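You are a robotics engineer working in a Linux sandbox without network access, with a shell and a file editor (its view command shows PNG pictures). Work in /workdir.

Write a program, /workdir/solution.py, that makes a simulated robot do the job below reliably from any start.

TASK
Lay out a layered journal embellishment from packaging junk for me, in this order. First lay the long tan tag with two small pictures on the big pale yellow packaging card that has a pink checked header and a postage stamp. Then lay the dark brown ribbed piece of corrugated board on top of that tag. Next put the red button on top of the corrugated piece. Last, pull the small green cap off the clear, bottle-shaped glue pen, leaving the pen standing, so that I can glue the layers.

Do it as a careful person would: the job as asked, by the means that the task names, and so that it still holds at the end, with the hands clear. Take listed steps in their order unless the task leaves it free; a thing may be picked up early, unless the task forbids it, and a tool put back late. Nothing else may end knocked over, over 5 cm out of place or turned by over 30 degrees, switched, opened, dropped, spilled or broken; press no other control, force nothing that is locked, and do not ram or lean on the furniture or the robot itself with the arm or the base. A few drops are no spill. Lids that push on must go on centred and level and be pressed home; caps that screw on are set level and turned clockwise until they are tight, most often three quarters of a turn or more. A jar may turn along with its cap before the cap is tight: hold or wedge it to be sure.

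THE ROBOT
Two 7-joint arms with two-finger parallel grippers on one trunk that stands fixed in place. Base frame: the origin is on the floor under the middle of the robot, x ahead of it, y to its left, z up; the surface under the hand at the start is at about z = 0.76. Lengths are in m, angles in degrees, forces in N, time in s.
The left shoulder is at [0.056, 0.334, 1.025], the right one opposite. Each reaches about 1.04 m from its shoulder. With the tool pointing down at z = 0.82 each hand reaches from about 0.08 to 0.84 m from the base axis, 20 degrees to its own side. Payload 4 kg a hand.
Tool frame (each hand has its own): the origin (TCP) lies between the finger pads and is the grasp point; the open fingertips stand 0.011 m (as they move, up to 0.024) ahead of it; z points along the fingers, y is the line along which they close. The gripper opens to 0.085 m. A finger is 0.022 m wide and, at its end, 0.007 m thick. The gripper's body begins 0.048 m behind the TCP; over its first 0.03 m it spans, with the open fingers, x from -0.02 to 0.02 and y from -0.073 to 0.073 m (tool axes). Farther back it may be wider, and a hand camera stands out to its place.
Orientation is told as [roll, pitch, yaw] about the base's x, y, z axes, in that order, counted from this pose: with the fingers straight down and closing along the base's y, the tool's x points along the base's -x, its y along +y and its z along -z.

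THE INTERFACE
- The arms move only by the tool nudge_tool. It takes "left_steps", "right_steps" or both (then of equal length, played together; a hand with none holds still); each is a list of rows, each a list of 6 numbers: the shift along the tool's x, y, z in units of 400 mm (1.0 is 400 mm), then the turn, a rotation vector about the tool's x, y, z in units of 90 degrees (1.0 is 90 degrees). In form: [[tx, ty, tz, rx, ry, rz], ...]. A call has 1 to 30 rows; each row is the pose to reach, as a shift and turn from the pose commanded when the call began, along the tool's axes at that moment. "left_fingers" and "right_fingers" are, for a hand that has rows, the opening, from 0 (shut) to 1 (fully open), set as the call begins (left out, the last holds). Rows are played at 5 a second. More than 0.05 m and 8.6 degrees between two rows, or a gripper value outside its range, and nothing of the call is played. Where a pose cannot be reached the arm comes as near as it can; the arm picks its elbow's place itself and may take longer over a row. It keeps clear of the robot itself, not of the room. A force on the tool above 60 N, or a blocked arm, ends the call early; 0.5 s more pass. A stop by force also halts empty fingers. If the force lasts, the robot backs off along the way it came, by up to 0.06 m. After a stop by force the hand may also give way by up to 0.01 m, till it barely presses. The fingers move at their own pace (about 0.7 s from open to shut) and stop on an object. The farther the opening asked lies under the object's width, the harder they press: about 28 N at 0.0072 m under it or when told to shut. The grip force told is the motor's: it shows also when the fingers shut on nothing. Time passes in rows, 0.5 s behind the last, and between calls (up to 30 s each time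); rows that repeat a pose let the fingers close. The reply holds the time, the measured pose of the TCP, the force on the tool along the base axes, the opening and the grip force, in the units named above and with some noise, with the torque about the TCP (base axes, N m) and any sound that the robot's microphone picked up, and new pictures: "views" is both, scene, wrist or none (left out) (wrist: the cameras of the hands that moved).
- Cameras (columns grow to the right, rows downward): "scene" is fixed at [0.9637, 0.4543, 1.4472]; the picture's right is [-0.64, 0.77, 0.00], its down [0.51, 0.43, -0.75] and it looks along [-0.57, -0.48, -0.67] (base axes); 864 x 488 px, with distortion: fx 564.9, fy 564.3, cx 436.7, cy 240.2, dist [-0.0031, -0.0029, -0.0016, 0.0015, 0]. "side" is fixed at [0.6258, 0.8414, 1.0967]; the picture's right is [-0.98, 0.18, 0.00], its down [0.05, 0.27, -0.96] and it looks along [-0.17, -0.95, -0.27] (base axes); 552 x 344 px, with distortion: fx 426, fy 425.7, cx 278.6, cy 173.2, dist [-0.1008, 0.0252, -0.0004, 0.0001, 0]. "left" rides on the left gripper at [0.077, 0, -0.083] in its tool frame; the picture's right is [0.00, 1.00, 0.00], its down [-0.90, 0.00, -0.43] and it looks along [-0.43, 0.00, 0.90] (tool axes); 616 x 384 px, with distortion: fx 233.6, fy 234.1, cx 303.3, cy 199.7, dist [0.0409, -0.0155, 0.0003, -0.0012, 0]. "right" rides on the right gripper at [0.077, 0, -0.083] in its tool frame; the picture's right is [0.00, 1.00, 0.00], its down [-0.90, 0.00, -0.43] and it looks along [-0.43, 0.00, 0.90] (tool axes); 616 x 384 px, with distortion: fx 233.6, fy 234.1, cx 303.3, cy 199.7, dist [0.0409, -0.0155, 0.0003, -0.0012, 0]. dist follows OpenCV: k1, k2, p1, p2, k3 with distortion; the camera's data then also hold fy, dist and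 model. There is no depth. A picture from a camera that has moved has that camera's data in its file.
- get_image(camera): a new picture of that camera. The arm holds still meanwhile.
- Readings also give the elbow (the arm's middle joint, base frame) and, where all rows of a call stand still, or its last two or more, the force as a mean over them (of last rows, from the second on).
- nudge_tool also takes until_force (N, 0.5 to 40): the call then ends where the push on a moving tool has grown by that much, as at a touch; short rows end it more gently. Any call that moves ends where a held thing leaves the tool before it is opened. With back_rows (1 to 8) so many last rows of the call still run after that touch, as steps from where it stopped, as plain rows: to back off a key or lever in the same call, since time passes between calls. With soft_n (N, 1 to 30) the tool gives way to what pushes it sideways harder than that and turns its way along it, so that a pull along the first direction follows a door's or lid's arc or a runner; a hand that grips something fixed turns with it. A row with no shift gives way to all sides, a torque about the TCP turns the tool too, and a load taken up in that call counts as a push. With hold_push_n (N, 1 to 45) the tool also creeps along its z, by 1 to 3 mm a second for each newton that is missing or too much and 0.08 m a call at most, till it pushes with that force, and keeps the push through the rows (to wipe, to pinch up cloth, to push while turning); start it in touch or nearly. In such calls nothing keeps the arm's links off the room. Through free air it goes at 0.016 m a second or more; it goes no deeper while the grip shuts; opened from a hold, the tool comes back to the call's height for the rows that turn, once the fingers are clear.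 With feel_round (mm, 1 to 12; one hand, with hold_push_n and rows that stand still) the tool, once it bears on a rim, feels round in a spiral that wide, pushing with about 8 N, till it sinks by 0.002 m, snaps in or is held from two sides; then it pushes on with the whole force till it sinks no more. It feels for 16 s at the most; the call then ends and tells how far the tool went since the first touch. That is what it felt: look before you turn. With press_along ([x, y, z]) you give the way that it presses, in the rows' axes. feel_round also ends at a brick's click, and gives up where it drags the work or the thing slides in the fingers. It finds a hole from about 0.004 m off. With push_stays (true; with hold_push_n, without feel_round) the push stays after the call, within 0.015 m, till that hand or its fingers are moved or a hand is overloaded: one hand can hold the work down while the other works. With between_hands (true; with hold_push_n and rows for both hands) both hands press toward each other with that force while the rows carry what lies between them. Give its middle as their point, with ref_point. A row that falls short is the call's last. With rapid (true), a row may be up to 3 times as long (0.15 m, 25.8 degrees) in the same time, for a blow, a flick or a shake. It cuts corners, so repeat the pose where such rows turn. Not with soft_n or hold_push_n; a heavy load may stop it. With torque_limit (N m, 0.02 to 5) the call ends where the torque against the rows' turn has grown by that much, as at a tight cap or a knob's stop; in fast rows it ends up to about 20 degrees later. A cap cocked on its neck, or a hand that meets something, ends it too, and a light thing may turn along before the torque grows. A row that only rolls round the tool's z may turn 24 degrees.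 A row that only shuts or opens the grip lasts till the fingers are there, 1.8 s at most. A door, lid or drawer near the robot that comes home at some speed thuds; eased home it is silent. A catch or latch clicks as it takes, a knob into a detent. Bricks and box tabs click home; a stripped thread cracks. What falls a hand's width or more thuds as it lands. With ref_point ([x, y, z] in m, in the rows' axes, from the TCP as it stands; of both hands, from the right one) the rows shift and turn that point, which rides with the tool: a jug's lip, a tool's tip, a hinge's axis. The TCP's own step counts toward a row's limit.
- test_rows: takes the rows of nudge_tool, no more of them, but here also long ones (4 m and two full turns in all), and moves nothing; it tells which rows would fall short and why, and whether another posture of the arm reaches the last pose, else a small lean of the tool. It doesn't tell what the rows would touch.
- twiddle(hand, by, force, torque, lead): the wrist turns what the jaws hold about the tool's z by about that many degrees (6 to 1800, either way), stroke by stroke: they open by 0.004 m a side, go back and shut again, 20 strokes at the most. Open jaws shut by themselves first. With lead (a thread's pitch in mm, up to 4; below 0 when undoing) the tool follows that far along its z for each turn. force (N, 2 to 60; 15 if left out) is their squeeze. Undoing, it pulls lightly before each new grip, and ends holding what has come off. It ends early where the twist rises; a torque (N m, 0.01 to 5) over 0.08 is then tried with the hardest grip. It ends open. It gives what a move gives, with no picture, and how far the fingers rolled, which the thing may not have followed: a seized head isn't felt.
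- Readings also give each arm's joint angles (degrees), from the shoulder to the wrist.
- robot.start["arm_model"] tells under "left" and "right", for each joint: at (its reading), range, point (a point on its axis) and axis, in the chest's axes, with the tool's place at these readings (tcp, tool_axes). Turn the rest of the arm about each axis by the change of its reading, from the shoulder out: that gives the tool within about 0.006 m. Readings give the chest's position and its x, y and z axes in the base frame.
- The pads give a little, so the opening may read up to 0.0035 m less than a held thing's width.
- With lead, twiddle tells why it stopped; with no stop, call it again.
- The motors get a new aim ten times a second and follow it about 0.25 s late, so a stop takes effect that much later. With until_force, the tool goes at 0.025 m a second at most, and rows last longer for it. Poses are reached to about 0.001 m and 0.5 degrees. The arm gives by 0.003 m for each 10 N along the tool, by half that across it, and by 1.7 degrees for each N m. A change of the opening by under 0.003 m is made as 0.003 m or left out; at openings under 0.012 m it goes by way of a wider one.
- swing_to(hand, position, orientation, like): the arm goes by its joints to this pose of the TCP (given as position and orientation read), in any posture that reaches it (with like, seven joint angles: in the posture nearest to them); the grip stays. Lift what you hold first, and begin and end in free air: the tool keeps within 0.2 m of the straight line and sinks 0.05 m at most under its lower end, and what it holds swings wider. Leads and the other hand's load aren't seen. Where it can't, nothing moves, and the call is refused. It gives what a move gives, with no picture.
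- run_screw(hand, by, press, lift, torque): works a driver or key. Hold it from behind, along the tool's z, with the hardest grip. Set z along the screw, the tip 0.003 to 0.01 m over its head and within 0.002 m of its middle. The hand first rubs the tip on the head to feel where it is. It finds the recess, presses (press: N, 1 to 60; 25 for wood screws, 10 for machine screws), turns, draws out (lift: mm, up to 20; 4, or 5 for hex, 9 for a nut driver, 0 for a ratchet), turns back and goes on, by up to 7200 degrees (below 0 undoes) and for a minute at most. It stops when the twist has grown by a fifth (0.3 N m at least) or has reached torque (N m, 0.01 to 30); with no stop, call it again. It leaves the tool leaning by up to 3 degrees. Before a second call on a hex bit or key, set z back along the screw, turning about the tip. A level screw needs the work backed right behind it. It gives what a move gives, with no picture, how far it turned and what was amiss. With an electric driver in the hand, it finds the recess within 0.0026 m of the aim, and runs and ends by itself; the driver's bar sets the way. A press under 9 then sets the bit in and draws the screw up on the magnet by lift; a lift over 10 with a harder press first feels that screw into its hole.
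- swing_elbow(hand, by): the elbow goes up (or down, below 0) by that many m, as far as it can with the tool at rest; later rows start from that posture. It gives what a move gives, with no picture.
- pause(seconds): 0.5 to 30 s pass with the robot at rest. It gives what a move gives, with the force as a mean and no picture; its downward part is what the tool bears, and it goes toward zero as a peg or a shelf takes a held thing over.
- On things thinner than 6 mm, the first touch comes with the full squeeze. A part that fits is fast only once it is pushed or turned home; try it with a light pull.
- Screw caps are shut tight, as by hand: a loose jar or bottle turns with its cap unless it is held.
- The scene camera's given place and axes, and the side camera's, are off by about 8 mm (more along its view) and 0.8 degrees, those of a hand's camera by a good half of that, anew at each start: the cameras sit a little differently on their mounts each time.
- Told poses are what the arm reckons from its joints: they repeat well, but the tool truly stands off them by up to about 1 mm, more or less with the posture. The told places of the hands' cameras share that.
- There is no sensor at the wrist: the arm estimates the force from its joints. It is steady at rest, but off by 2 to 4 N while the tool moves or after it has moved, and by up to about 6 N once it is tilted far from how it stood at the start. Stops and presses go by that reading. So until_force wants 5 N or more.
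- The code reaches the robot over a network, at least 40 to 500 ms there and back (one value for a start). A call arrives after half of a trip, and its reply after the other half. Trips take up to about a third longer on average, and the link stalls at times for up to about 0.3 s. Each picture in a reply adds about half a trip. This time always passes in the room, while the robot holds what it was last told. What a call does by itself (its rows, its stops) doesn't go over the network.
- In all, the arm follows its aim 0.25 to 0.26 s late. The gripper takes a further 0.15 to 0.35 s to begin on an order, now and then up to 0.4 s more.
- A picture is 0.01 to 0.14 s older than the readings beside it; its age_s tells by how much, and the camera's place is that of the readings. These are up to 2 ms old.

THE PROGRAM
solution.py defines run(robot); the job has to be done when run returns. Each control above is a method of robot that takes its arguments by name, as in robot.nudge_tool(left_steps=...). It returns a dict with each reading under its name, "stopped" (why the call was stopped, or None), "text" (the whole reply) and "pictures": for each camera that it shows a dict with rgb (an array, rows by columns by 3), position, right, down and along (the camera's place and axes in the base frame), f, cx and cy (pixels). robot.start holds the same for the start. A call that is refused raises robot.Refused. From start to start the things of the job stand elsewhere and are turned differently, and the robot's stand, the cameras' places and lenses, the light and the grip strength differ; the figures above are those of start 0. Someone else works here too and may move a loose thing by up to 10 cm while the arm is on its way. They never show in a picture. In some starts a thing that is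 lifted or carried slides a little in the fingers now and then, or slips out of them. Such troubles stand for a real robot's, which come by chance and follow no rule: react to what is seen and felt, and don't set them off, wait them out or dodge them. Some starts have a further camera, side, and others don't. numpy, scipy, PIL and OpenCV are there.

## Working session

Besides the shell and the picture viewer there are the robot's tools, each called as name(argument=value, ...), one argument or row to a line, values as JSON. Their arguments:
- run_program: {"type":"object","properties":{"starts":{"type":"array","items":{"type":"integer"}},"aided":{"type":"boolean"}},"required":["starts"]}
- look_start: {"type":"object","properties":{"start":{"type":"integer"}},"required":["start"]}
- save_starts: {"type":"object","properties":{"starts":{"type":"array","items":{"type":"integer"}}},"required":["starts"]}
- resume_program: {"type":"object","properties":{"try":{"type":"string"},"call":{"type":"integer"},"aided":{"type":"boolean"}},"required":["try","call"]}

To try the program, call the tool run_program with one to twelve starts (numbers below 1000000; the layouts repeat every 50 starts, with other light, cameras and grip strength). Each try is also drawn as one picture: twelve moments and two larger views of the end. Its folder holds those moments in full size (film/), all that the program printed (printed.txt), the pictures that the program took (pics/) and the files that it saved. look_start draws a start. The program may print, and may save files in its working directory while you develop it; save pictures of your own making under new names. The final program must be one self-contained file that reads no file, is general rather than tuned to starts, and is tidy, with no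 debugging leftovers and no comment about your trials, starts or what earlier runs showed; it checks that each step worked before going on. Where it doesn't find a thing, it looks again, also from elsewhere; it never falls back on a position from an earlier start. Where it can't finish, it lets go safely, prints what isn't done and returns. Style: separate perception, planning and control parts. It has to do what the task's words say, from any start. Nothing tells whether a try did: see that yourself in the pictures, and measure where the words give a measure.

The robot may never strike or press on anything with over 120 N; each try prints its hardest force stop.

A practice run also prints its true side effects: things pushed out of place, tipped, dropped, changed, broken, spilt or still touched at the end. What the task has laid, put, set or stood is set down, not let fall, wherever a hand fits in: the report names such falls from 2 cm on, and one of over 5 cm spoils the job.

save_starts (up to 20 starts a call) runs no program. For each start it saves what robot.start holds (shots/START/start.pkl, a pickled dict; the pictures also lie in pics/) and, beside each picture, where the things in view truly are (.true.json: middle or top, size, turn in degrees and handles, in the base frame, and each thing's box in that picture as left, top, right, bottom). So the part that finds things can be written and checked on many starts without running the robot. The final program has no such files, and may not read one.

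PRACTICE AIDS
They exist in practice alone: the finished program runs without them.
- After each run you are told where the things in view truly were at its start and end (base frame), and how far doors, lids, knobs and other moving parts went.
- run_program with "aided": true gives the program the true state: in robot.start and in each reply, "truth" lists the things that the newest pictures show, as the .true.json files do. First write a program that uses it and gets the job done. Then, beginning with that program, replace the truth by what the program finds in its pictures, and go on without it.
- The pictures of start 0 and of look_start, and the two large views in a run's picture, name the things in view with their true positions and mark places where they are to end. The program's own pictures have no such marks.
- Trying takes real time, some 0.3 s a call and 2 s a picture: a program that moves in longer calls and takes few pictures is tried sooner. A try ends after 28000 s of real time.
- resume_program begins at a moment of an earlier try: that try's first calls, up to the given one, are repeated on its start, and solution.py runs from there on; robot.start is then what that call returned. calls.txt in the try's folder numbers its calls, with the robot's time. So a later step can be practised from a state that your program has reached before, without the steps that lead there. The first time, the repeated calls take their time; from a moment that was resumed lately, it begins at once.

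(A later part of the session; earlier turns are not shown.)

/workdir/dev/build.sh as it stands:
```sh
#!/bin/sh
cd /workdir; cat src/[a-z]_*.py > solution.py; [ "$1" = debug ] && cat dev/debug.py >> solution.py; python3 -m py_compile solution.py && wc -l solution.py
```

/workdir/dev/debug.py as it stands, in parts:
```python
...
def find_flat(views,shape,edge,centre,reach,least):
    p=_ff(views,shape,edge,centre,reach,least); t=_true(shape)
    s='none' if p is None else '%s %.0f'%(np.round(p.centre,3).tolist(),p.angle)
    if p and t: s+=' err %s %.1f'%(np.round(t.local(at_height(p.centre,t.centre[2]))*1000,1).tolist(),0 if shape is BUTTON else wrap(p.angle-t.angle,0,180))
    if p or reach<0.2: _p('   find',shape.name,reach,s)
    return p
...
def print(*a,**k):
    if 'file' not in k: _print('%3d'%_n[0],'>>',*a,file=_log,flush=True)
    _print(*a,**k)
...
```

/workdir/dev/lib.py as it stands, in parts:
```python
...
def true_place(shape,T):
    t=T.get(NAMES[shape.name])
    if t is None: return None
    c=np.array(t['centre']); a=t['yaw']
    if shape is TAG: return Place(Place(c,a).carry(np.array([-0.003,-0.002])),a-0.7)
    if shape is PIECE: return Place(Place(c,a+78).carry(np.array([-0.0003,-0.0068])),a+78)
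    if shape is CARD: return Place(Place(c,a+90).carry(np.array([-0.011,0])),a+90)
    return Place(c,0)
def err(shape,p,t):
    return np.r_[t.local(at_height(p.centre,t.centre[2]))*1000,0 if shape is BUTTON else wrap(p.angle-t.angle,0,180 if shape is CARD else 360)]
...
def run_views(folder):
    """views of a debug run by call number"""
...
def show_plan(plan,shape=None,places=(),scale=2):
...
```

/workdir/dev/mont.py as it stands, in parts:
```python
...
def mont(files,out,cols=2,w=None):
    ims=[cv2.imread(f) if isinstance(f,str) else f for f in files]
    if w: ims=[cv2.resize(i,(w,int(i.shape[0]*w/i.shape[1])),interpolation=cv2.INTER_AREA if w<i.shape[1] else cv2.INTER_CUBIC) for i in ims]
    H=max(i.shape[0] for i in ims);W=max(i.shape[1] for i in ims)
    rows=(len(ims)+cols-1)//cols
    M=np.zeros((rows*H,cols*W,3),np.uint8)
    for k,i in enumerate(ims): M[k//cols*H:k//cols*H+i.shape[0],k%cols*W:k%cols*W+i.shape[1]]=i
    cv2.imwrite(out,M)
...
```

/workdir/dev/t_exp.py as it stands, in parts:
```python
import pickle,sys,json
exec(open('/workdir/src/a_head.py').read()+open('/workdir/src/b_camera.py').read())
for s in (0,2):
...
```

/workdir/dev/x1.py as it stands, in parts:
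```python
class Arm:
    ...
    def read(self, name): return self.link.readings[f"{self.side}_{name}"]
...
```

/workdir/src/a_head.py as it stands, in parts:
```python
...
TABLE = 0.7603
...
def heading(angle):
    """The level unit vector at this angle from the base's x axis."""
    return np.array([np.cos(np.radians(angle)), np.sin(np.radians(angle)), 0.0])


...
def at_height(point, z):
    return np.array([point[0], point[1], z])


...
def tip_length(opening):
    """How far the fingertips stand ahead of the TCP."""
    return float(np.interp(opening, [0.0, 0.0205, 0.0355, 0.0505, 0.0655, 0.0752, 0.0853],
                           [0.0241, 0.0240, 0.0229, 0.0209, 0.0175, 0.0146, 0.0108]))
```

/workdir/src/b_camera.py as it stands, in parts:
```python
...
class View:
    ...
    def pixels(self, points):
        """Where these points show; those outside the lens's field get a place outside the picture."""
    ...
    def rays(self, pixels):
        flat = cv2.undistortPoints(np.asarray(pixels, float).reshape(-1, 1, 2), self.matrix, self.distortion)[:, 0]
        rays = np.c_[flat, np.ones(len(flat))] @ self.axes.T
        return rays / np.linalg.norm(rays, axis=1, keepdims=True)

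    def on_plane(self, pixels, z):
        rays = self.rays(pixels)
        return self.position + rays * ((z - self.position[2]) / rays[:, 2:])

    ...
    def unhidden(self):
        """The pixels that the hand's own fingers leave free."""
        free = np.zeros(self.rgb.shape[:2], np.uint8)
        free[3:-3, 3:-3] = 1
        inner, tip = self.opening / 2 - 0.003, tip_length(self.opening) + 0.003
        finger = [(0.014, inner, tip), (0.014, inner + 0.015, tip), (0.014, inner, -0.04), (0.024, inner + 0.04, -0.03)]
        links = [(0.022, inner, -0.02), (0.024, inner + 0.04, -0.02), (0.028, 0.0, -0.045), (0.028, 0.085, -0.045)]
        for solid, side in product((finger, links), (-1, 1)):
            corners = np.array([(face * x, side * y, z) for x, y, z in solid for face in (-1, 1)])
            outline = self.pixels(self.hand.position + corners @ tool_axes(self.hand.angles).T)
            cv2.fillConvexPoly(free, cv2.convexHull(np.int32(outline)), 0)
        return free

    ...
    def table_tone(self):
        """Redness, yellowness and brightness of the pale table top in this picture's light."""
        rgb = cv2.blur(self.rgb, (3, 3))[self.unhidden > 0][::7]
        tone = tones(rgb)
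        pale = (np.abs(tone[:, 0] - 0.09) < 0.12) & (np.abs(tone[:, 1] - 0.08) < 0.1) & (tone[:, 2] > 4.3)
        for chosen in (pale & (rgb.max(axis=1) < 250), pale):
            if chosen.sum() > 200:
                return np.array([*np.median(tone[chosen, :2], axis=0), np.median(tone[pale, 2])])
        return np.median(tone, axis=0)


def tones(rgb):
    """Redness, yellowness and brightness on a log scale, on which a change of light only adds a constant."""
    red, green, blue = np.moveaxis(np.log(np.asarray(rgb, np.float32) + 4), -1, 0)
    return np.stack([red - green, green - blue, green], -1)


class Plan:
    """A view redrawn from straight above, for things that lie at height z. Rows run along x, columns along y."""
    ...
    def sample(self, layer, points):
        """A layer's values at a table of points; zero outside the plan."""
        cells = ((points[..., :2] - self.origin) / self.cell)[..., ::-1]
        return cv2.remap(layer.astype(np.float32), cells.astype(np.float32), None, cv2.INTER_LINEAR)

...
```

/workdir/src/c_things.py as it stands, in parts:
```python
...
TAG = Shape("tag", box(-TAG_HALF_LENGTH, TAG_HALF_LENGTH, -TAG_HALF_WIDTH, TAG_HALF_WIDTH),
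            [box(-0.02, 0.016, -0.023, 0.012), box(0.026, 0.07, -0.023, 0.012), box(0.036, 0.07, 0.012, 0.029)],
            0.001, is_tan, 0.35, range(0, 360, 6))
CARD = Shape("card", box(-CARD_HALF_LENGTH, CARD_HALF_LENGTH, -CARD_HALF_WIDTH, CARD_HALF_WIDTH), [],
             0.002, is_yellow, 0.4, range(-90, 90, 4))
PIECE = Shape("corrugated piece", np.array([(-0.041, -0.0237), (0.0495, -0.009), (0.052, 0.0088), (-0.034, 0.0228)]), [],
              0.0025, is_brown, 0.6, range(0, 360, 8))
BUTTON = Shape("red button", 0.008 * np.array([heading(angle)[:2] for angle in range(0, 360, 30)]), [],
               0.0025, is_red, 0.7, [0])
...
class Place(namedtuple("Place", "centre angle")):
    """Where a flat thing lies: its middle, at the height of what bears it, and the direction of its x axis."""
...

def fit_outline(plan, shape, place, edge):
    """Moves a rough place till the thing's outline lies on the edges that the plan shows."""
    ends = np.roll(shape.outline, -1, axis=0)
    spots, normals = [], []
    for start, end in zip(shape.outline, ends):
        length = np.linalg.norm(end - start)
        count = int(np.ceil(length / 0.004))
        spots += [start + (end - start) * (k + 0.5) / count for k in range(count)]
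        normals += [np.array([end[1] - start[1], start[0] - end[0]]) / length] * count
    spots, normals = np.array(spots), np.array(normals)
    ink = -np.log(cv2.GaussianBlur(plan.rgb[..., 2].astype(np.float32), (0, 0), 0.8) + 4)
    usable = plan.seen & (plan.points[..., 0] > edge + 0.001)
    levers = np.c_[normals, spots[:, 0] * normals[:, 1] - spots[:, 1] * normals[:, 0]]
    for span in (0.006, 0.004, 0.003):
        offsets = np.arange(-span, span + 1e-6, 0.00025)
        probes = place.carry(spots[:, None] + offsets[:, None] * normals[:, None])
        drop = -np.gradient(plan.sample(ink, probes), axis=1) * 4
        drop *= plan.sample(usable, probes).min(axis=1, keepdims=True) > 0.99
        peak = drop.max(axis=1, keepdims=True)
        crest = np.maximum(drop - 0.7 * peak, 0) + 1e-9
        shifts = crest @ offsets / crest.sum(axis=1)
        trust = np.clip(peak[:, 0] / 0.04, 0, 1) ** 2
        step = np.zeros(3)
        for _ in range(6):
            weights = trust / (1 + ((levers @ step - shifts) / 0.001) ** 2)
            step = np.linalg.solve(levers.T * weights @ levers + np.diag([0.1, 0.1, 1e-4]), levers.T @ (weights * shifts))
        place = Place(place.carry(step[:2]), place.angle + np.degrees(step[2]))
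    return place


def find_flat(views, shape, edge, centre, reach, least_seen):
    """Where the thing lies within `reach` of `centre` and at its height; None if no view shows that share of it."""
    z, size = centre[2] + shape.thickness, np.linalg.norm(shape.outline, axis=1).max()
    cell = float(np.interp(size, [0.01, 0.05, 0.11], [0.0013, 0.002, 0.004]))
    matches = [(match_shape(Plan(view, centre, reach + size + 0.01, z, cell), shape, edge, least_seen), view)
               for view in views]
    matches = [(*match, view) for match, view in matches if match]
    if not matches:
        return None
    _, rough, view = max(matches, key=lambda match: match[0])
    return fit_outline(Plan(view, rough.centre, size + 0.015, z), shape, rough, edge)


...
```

```bash
cd /workdir; python3 - <<'EOF'
import re
s=open('src/b_camera.py').read()
old=s[s.index("        inner, tip = self.opening / 2"):s.index("        for solid, side in product")]
new='''        inner, tip = self.opening / 2 - 0.002, tip_length(self.opening) + 0.002
        finger = [(0.013, inner, tip), (0.013, inner + 0.013, tip), (0.013, inner, -0.035), (0.02, inner + 0.03, -0.03)]
        links = [(0.02, inner + 0.004, -0.025), (0.022, inner + 0.036, -0.025), (0.022, 0.012, -0.055), (0.022, 0.08, -0.055)]
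'''
s=s.replace(old,new)
open('src/b_camera.py','w').write(s)
EOF
cat > /tmp/a.py <<'EOF'
exec(open('/workdir/dev/lib.py').read())
V=run_views('/workdir/runs/015_start4')
ims=[]
for n in (34,32,20,26):
    v=V[n]; im=v.rgb[...,::-1].copy()
    cs,_=cv2.findContours(v.unhidden,cv2.RETR_LIST,cv2.CHAIN_APPROX_NONE); cv2.drawContours(im,cs,-1,(0,255,0),1); ims.append(im)
mont(ims,'/tmp/m.png',2)
EOF
python3 /tmp/a.py
```

```text
(no output)
```

View /tmp/m.png

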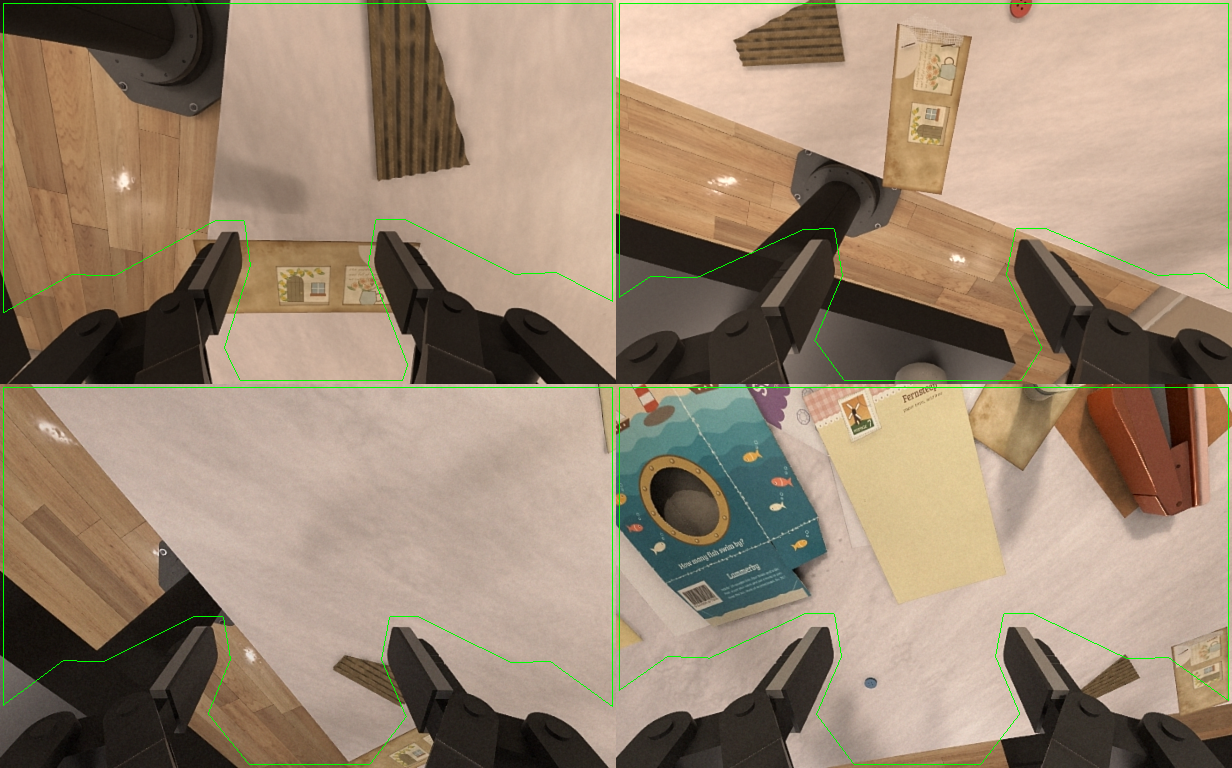

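```bash
cd /workdir; sed -i 's/(0.02, inner + 0.03, -0.03)\]/(0.016, inner + 0.024, -0.03)]/; s/links = \[(0.02, inner + 0.004, -0.025), (0.022, inner + 0.036, -0.025), (0.022, 0.012, -0.055), (0.022, 0.08, -0.055)\]/links = [(0.02, inner + 0.002, -0.025), (0.02, inner + 0.032, -0.025), (0.02, 0.012, -0.055), (0.02, 0.076, -0.055)]/' src/b_camera.py
cat > /tmp/a.py <<'EOF'
exec(open('/workdir/dev/lib.py').read())
V=run_views('/workdir/runs/015_start4')
for n in (34,49,64):
    v=V[n]; t=true_place(TAG,v.T)
    p=find_flat([v],TAG,0.3994,np.array([0.469,-0.159,TABLE]),0.04,0.4); print(p)
EOF
python3 /tmp/a.py; dev/build.sh debug
```

```text
Place(centre=array([ 0.4697, -0.1577,  0.7603]), angle=np.float64(14.441776775720786))
Place(centre=array([ 0.4699, -0.1582,  0.7603]), angle=np.float64(14.347400683079025))
Place(centre=array([ 0.4697, -0.1578,  0.7603]), angle=np.float64(14.49755590618521))
1298 solution.py
```

run_program(
  starts=[4],
  aided=true,
)

```text
start 4: the program ran to its end; ended at 322 s after 121 calls; force stops 0; side effects: none; picture: runs/016_start4/film.png
truly, at the start (base frame, m): finished kraft tag middle [0.474, -0.16, 0.761], turned 14.0 degrees; cream hang card with a checked header middle [0.777, 0.145, 0.762], turned -85.0 degrees; piece of inked corrugated board middle [0.483, -0.04, 0.761], turned 47.0 degrees; red button middle [0.579, -0.198, 0.761], turned -8.0 degrees; glue pen middle [0.836, 0.032, 0.818], turned -116.0 degrees; strip of white gauze middle [0.695, -0.28, 0.761], its own corners [[0.673, -0.21, 0.761], [0.681, -0.355, 0.76], [0.717, -0.353, 0.76], [0.707, -0.207, 0.762]], 96% lying open; blue button middle [0.565, 0.27, 0.761], turned -90.0 degrees; short white slip of paper middle [0.65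, -0.45, 0.76], its own corners [[0.641, -0.439, 0.76], [0.657, -0.461, 0.76], [0.662, -0.458, 0.76], [0.662, -0.458, 0.76]], 100% lying open; strip of peeled liner middle [0.8, -0.18, 0.76], turned -90.0 degrees; rose-gold stapler middle [0.779, -0.061, 0.774], turned 13.0 degrees; staple magazine middle [0.777, -0.05, 0.774], turned to -0.0 degrees (shut 0.0, open 4.0); stapler arm middle [0.78, -0.028, 0.774], turned to -0.0 degrees (shut 0.0, open 7.0); punch lever middle [0.855, -0.37, 0.81], turned to -0.0 degrees (shut 0.0, open 22.0); cap of the glue pen middle [0.835, 0.031, 0.871], turned -116.0 degrees; brown kraft card middle [0.81, -0.039, 0.76], turned -56.0 degrees
truly, at the end (base frame, m): finished kraft tag middle [0.432, -0.245, 0.761], turned -44.0 degrees; cream hang card with a checked header middle [0.777, 0.145, 0.762], turned -85.0 degrees; piece of inked corrugated board middle [0.483, -0.04, 0.761], turned 47.0 degrees; red button middle [0.579, -0.198, 0.761], turned -8.0 degrees; glue pen middle [0.836, 0.032, 0.818], turned -116.0 degrees; blue button middle [0.565, 0.27, 0.761], turned -90.0 degrees; short white slip of paper middle [0.65, -0.45, 0.76], its own corners [[0.641, -0.439, 0.76], [0.657, -0.461, 0.76], [0.662, -0.458, 0.76], [0.662, -0.458, 0.76]], 100% lying open; barcode flap of the game carton middle [0.739, 0.352, 0.772], turned to -0.0 degrees (shut -5.0, open 150.0); long white offcut middle [0.774, 0.436, 0.76], turned -89.0 degrees; blank manila tag middle [0.76, 0.55, 0.76], turned -84.0 degrees
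truly, parts that move: staple magazine turns from 0 (shut) to 4 (open) degrees: -0 at the start, -0 to -0 on the way, -0 at the end; stapler arm turns from 0 (shut) to 7 (open) degrees: -0 at the start, -0 to -0 on the way, -0 at the end; punch lever turns from 0 (shut) to 22 (open) degrees: -0 at the start, -0 to -0 on the way, -0 at the end; barcode flap of the game carton turns from -5 (shut) to 150 (open) degrees: -0 at the start, -0 to -0 on the way, -0 at the end; blue side tab of the game carton turns from -5 (shut) to 150 (open) degrees: -0 at the start, -0 to -0 on the way, -0 at the end
Done: looking over the table.
Trouble: the tag is no longer where it was.
Trouble: the tag is no longer where it was.
Trouble: the tag is no longer where it was.
Trouble: the tag is no longer where it was.
Trouble: the tag is no longer where it was.
Stopped: the tag is no longer where it was. Not done: laying the tag on the card; laying the corrugated piece on the tag; putting the red button on the piece; pulling the cap off the glue pen.
```

```bash
cd /workdir; sed -n '34,75p' runs/016_start4/log.txt | cut -c1-170
```

```text
 34 t101 move<travel<hover r [0.4584, -0.1119, 0.8072] [0, 0, -76] Fz 2.3 w 0.0663 0.1 q [20, 38, -14, 103, 14, 40, 63] 
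 35    find tag 0.04 [0.47, -0.158, 0.76] 14 err [-1.0, 4.4] -0.1
 36 t103 move<touch_down<push_tag r [0.4578, -0.1111, 0.7857] [0, 0, -76] Fz 0.8 w 0.0663 0.0 q [20, 41, -13, 104, 14, 37, 63] 
 37 t105 touch_down<push_tag<bring_tag_to_edge r [0.4589, -0.112, 0.7773] [0, 0, -76] Fz 1.7 w 0.0663 0.3 q [20, 42, -13, 104, 15, 36, 63] stopped in row 7 (right hand): 
 38 t109 push_tag<bring_tag_to_edge<lay_tag r [0.4798, -0.1995, 0.7773] [0, 0, -134] Fz 2.5 w 0.0663 0.9 q [18, 39, 1, 107, -1, 33, 30] 
 38       ~ finished kraft [0.448, -0.228, 0.761] -44.0 0 [0.76, 0.763]
 39 t110 move<push_tag<bring_tag_to_edge r [0.4797, -0.1991, 0.8062] [0, 0, -134] Fz 0.3 w 0.0663 0.0 q [18, 36, 1, 106, -1, 38, 30] 
 40 t112 move<travel<locate r [0.4082, -0.2422, 0.9173] [0, 0, -165] Fz 0.6 w 0.0853 0.0 q [20, 16, 8, 114, -3, 50, 4] 
 41    find tag 0.14 [0.446, -0.226, 0.76] 316 err [-1.0, 1.7] -0.4
 41    plan ('right', 0.066, [[0.446, -0.226, 586.055], [0.429, -0.243, 586.055]])
 42 t116 move<travel<hover r [0.4793, -0.1914, 0.8074] [0, 0, -134] Fz 1.2 w 0.0663 0.0 q [19, 36, 1, 106, -1, 39, 29] 
 43    find tag 0.04 [0.446, -0.226, 0.76] 316 err [-1.0, 2.1] -0.4
 44 t118 move<touch_down<push_tag r [0.479, -0.1908, 0.7861] [0, 0, -134] Fz 1.2 w 0.0663 0.0 q [18, 38, 1, 107, -1, 35, 29] 
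 45 t120 touch_down<push_tag<bring_tag_to_edge r [0.48, -0.1914, 0.7773] [0, 0, -134] Fz 2.5 w 0.0663 0.5 q [19, 40, 1, 107, -1, 33, 29] stopped in row 7 (right hand): th
 46 t122 push_tag<bring_tag_to_edge<lay_tag r [0.459, -0.2115, 0.7773] [0, 0, -134] Fz 2.3 w 0.0663 0.5 q [17, 38, 0, 112, -1, 30, 30] 
 46       ~ finished kraft [0.432, -0.244, 0.761] -44.0 0 [0.76, 0.763]
 47 t123 move<push_tag<bring_tag_to_edge r [0.4587, -0.2125, 0.8064] [0, 0, -134] Fz -0.8 w 0.0663 0.0 q [17, 34, 0, 111, 0, 35, 30] 
 48 t126 move<travel<locate r [0.387, -0.2524, 0.9177] [0, 0, -167] Fz 0.9 w 0.0853 0.0 q [19, 14, 7, 118, -2, 49, 3] 
 49    find tag 0.14 [0.43, -0.243, 0.76] 316 err [-0.6, 1.8] -0.3
 50 t132 swing<grip_tag<lay_tag r [0.3393, -0.1724, 0.8929] [-70, 0, 46] Fz -1.5 w 0.0853 0.1 q [66, 49, -17, 122, 59, 86, 92] 
 51 t134 move<grip_tag<lay_tag r [0.3389, -0.1733, 0.8125] [-71, 0, 46] Fz -1.1 w 0.0319 0.0 q [68, 63, -15, 119, 63, 82, 83] 
 52    find tag 0.02 none
 52 >> Trouble: the tag is no longer where it was.
 53 t136 recover<attempt<run r [0.3055, -0.1397, 0.83] [-70, 0, 46] Fz -1.5 w 0.0319 0.0 q [72, 60, -18, 115, 57, 86, 86] 
 54 t137 park<recover<attempt r [0.3053, -0.1403, 0.97] [-70, 0, 46] Fz -1.1 w 0.0319 0.0 q [70, 40, -22, 116, 52, 97, 101] 
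 55 t143 swing<park<recover r [0.4, -0.4403, 1.0003] [0, 0, -120] Fz 0.0 w 0.0319 0.1 q [-22, 10, -4, 105, 1, 66, 77] 
 56 t144 recover<attempt<run l [0.3993, 0.44, 1.0497] [0, 0, 120] Fz -0.7 w 0.0853 0.1 q [-5, 7, 16, 98, -2, 75, 81] 
 57 t146 swing<park<recover l [0.3998, 0.4395, 0.9999] [0, 0, 120] Fz 1.9 w 0.0853 0.0 q [-5, 10, 15, 105, -3, 66, 82] 
 58 t154 move<travel<locate l [0.7262, 0.1595, 0.9162] [0, 1, 165] Fz 0.9 w 0.0853 0.1 q [5, 66, -50, 29, 45, 93, -12] 
 59    find card 0.14 [0.771, 0.147, 0.76] 5 err [3.4, 1.6] 0.4
 60 t157 park<free_arm<locate l [0.5007, 0.1604, 0.9713] [0, 1, 166] Fz -1.0 w 0.0853 0.0 q [-14, 38, -60, 87, 34, 74, -36] 
 61 t164 swing<park<free_arm l [0.3999, 0.4399, 1.0004] [0, 0, 120] Fz -1.1 w 0.0853 0.1 q [-6, 10, 14, 105, -2, 66, 81] 
 62 t168 move<travel<locate r [0.3877, -0.2533, 0.9169] [0, 0, -166] Fz 2.1 w 0.0849 0.2 q [29, 14, 20, 118, -6, 49, 8] 
 63    find tag 0.14 [0.43, -0.243, 0.76] 316 err [-0.7, 2.0] -0.3
 64 t170 move<travel<locate r [0.389, -0.2527, 0.9174] [0, 0, -166] Fz 1.1 w 0.0849 0.0 q [29, 14, 20, 118, -6, 49, 7] 
 65    find tag 0.14 [0.43, -0.243, 0.76] 316 err [-0.9, 1.8] -0.3
 66 t176 swing<grip_tag<lay_tag r [0.3394, -0.1723, 0.8927] [-70, 0, 46] Fz -1.0 w 0.0849 0.0 q [67, 49, -16, 122, 59, 86, 92] 
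 67 t178 move<grip_tag<lay_tag r [0.3385, -0.1718, 0.8126] [-70, 0, 46] Fz -0.4 w 0.0316 0.0 q [68, 62, -14, 119, 63, 81, 83] 
 68    find tag 0.02 none
 68 >> Trouble: the tag is no longer where it was.
 69 t180 recover<attempt<run r [0.3037, -0.1394, 0.8304] [-70, 0, 46] Fz -1.3 w 0.0316 0.2 q [72, 60, -18, 115, 57, 86, 86] 
 70 t183 park<recover<attempt r [0.3046, -0.1385, 0.969] [-70, 0, 46] Fz -0.4 w 0.0316 0.1 q [69, 40, -22, 116, 52, 97, 101] 
```

```bash
cd /workdir; cat > /tmp/a.py <<'EOF'
exec(open('/workdir/dev/lib.py').read())
V=run_views('/workdir/runs/016_start4')
v=V[52]; t=true_place(TAG,v.T)
p=Plan(v,t.centre,0.1,TABLE+0.001)
print(v.table_tone, v.position)
mont([v.rgb[...,::-1],show_plan(p,TAG,[t])],'/tmp/m.png',2)
EOF
python3 /tmp/a.py
```

```text
[0.1435 0.1622 5.124 ] [ 0.239  -0.1731  0.8406]
```

View /tmp/m.png

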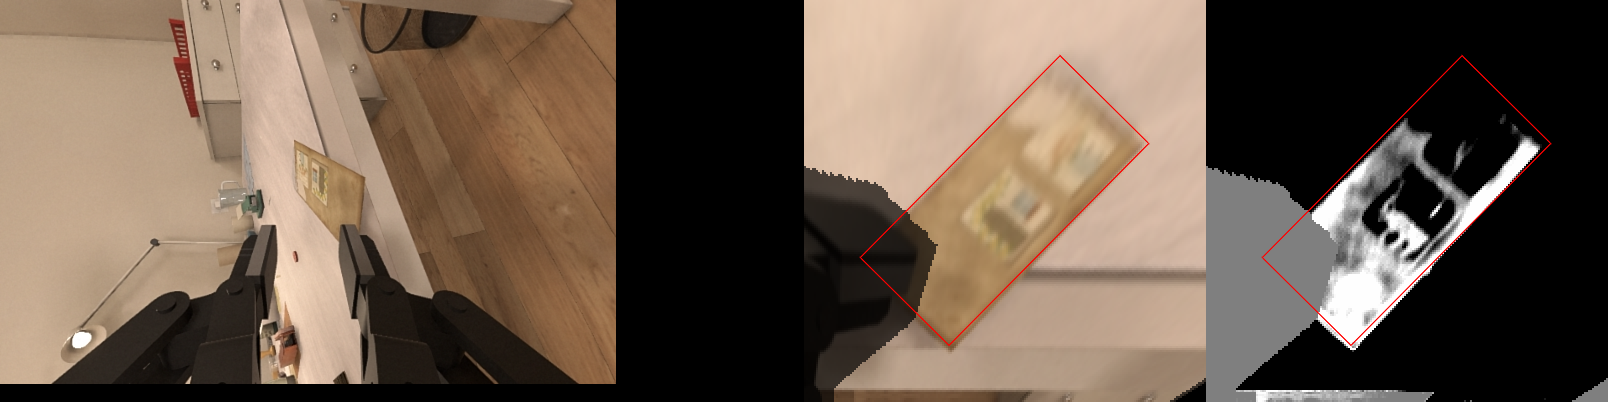

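```bash
cd /workdir; python3 - <<'EOF'
s=open('src/b_camera.py').read()
old=s[s.index("        rgb = cv2.blur(self.rgb, (3, 3))[self.unhidden > 0][::7]"):s.index("def tones(rgb)")]
new='''        pixels = np.argwhere(self.unhidden)[::7, ::-1]
        rgb = cv2.blur(self.rgb, (3, 3))[pixels[:, 1], pixels[:, 0]]
        tone, (x, y, _) = tones(rgb), self.on_plane(pixels, TABLE).T
        pale = (np.abs(tone[:, 0] - 0.09) < 0.12) & (np.abs(tone[:, 1] - 0.08) < 0.1) & (tone[:, 2] > 4.3)
        on_table = pale & (self.rays(pixels)[:, 2] < 0) & (0.4 < x) & (x < 1.0) & (np.abs(y) < 0.7)
        pale = on_table if on_table.sum() > 400 else pale
        for chosen in (pale & (rgb.max(axis=1) < 250), pale):
            if chosen.sum() > 200:
                return np.array([*np.median(tone[chosen, :2], axis=0), np.median(tone[pale, 2])])
        return np.median(tone, axis=0)


'''
s=s.replace(old,new)
open('src/b_camera.py','w').write(s)
s=open('src/c_things.py').read()
s=s.replace('''def fit_outline(plan, shape, place, edge):
    """Moves a rough place till the thing's outline lies on the edges that the plan shows."""
''','''def fit_outline(view, shape, place, edge):
    """Moves a rough place till the thing's outline lies on the edges in the view; also tells what share of it does."""
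    plan = Plan(view, place.centre, np.linalg.norm(shape.outline, axis=1).max() + 0.02, place.centre[2] + shape.thickness)
''')
s=s.replace('''        drop *= plan.sample(usable, probes).min(axis=1, keepdims=True) > 0.99
''','''        visible = plan.sample(usable, probes).min(axis=1, keepdims=True) > 0.99
        drop *= visible
''')
s=s.replace('''place.angle + np.degrees(step[2]))
    return place
''','''place.angle + np.degrees(step[2]))
    return place, trust @ (np.abs(levers @ step - shifts) < 0.0015) / max(visible.sum(), 0.3 * len(spots))
''')
s=s.replace("    return fit_outline(Plan(view, rough.centre, size + 0.015, z), shape, rough, edge)","    return fit_outline(view, shape, rough, edge)[0]")
open('src/c_things.py','w').write(s)
EOF
cat > /tmp/a.py <<'EOF'
exec(open('/workdir/dev/lib.py').read())
V=run_views('/workdir/runs/016_start4')
rng=np.random.default_rng(0)
for n in (20,22,24,26,30,35,41,43,49,52,68):
    v=V[n]
    for sh in (TAG,CARD,PIECE,BUTTON):
        t=true_place(sh,v.T)
        if t is None: continue
        t=Place(at_height(t.centre,TABLE),t.angle)
        px=v.pixels(t.centre)
        if not(0<px[0]<616 and 0<px[1]<384): continue
        p,s=fit_outline(v,sh,t,0.3994)
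        others=[fit_outline(v,sh,Place(t.centre+rng.uniform(0.02,0.1)*heading(rng.uniform(0,360)),t.angle+rng.normal(0,5)),0.3994)[1] for _ in range(20)]
        print(n,sh.name[:6],err(sh,p,t).round(1),'%.2f'%s,'others',np.sort(others)[-3:].round(2), 'found' if find_flat([v],sh,0.3994,t.centre,0.03,0.3) else '-')
EOF
python3 /tmp/a.py
```

```text
20 tag [0.2 7.6 0.4] 0.35 others [0.17 0.17 0.35] -
20 corrug [ 1.7 -0.1 -0.7] 1.00 others [0.8  0.84 0.92] found
20 red bu [0. 0. 0.] 0.00 others [0.   0.   0.02] -
22 tag [0.5 3.8 1.5] 0.99 others [0.25 0.49 0.75] found
22 card [ 4.4  2.7 -0.2] 0.53 others [0.19 0.21 0.36] found
22 corrug [-1.5 -0.6 -1. ] 1.00 others [0.26 0.29 0.31] found
22 red bu [0.9 1.9 0. ] 1.00 others [0.03 0.04 0.61] found
24 card [3.3 2.6 0.7] 0.44 others [0.22 0.26 0.33] found
24 corrug [-0.5  1.4  0.2] 1.00 others [0.19 0.21 0.57] foundTraceback (most recent call last):
  File "/tmp/a.py", line 5, in <module>
    v=V[n]
      ~^^^
KeyError: 26
```

```bash
cd /workdir; sed -i 's/for n in (20,22,24,26,30,35,41,43,49,52,68):/for n in (35,41,43,49,52,68):/' /tmp/a.py; python3 /tmp/a.py
```

```text
35 tag [-0.   4.7  1. ] 1.00 others [0.46 0.82 0.87] found
35 corrug [-0.9  1.9 -0.4] 1.00 others [0.42 0.46 0.6 ] found
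35 red bu [0. 0. 0.] 0.00 others [0.   0.01 0.02] -
41 tag [-0.   2.   0.8] 1.00 others [0.64 0.75 0.8 ] found
41 corrug [-1.8  2.2 -0.4] 1.00 others [0.45 0.54 0.57] found
43 tag [0.  2.4 0.9] 1.00 others [0.35 0.63 0.85] found
43 red bu [-1.   1.1  0. ] 1.00 others [0.02 0.04 0.05] found
49 tag [0.4 2.1 0.9] 1.00 others [0.74 0.78 0.89] found
52 tag [-3.7 -0.4  1.4] 0.92 others [0.34 0.49 0.61] found
52 red bu [-4.4  0.   0. ] 0.70 others [0.   0.01 0.4 ] -
68 tag [-3.1 -0.2  1.4] 0.91 others [0.43 0.5  0.58] found
68 red bu [-4.1  0.2  0. ] 0.68 others [0. 0. 0.] -
```

```bash
cd /workdir; python3 - <<'EOF'
s=open('src/c_things.py').read()
s=s.replace("on the edges in the view; also tells what share of it does.","on the edges that the view shows.")
s=s.replace('''        visible = plan.sample(usable, probes).min(axis=1, keepdims=True) > 0.99
        drop *= visible
''','''        drop *= plan.sample(usable, probes).min(axis=1, keepdims=True) > 0.99
''')
s=s.replace("    return place, trust @ (np.abs(levers @ step - shifts) < 0.0015) / max(visible.sum(), 0.3 * len(spots))\n","    return place\n")
s=s.replace("fit_outline(view, shape, rough, edge)[0]","fit_outline(view, shape, rough, edge)")
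open('src/c_things.py','w').write(s)
EOF
dev/build.sh debug
```

```text
1302 solution.py
```

run_program(
  starts=[4],
  aided=true,
)

```text
start 4: the program ran to its end; ended at 572 s after 285 calls; force stops 0; side effects: none; picture: runs/017_start4/film.png
truly, at the start (base frame, m): finished kraft tag middle [0.474, -0.16, 0.761], turned 14.0 degrees; cream hang card with a checked header middle [0.777, 0.145, 0.762], turned -85.0 degrees; piece of inked corrugated board middle [0.483, -0.04, 0.761], turned 47.0 degrees; red button middle [0.579, -0.198, 0.761], turned -8.0 degrees; glue pen middle [0.836, 0.032, 0.818], turned -116.0 degrees; strip of white gauze middle [0.695, -0.28, 0.761], its own corners [[0.673, -0.21, 0.761], [0.681, -0.355, 0.76], [0.717, -0.353, 0.76], [0.707, -0.207, 0.762]], 96% lying open; blue button middle [0.565, 0.27, 0.761], turned -90.0 degrees; short white slip of paper middle [0.65, -0.45, 0.76], its own corners [[0.641, -0.439, 0.76], [0.657, -0.461, 0.76], [0.662, -0.458, 0.76], [0.662, -0.458, 0.76]], 100% lying open; strip of peeled liner middle [0.8, -0.18, 0.76], turned -90.0 degrees; rose-gold stapler middle [0.779, -0.061, 0.774], turned 13.0 degrees; staple magazine middle [0.777, -0.05, 0.774], turned to -0.0 degrees (shut 0.0, open 4.0); stapler arm middle [0.78, -0.028, 0.774], turned to -0.0 degrees (shut 0.0, open 7.0); punch lever middle [0.855, -0.37, 0.81], turned to -0.0 degrees (shut 0.0, open 22.0); cap of the glue pen middle [0.835, 0.031, 0.871], turned -116.0 degrees; brown kraft card middle [0.81, -0.039, 0.76], turned -56.0 degrees
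truly, at the end (base frame, m): finished kraft tag middle [0.767, 0.142, 0.763], turned 8.0 degrees; cream hang card with a checked header middle [0.778, 0.145, 0.762], turned -85.0 degrees; piece of inked corrugated board middle [0.701, 0.131, 0.763], turned 109.0 degrees; red button middle [0.702, 0.136, 0.766], turned 46.0 degrees; glue pen middle [0.836, 0.032, 0.818], turned -116.0 degrees; blue button middle [0.565, 0.27, 0.761], turned -90.0 degrees; short white slip of paper middle [0.65, -0.45, 0.76], its own corners [[0.641, -0.439, 0.76], [0.657, -0.461, 0.76], [0.662, -0.458, 0.76], [0.662, -0.458, 0.76]], 100% lying open; barcode flap of the game carton middle [0.739, 0.352, 0.771], turned to -0.3 degrees (shut -5.0, open 150.0); long white offcut middle [0.774, 0.436, 0.76], turned -89.0 degrees; blank manila tag middle [0.76, 0.55, 0.76], turned -84.0 degrees
truly, parts that move: staple magazine turns from 0 (shut) to 4 (open) degrees: -0 at the start, -0 to -0 on the way, -0 at the end; stapler arm turns from 0 (shut) to 7 (open) degrees: -0 at the start, -0 to -0 on the way, -0 at the end; punch lever turns from 0 (shut) to 22 (open) degrees: -0 at the start, -0 to -0 on the way, -0 at the end; barcode flap of the game carton turns from -5 (shut) to 150 (open) degrees: -0 at the start, -0.3 to -0 on the way, -0.3 at the end; blue side tab of the game carton turns from -5 (shut) to 150 (open) degrees: -0 at the start, -0.1 to -0 on the way, -0.1 at the end; narrow dust flap of the white box turns from 155 (shut) to 0 (open) degrees: -0 at the start, -0 to -0 on the way, -0 at the end
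Done: looking over the table.
Done: laying the tag on the card.
Trouble: the tag is no longer where it was.
Done: laying the corrugated piece on the tag.
Trouble: the right hand fell short: stopped in row 6 (right hand): the held thing left the tool; the commanded pose is now the measured one.
Done: putting the red button on the piece.
Trouble: the glue pen's cap was not found.
Trouble: the glue pen's cap was not found.
Trouble: the glue pen's cap was not found.
Trouble: the glue pen's cap was not found.
Trouble: the glue pen's cap was not found.
Stopped: the glue pen's cap was not found. Not done: pulling the cap off the glue pen.
```

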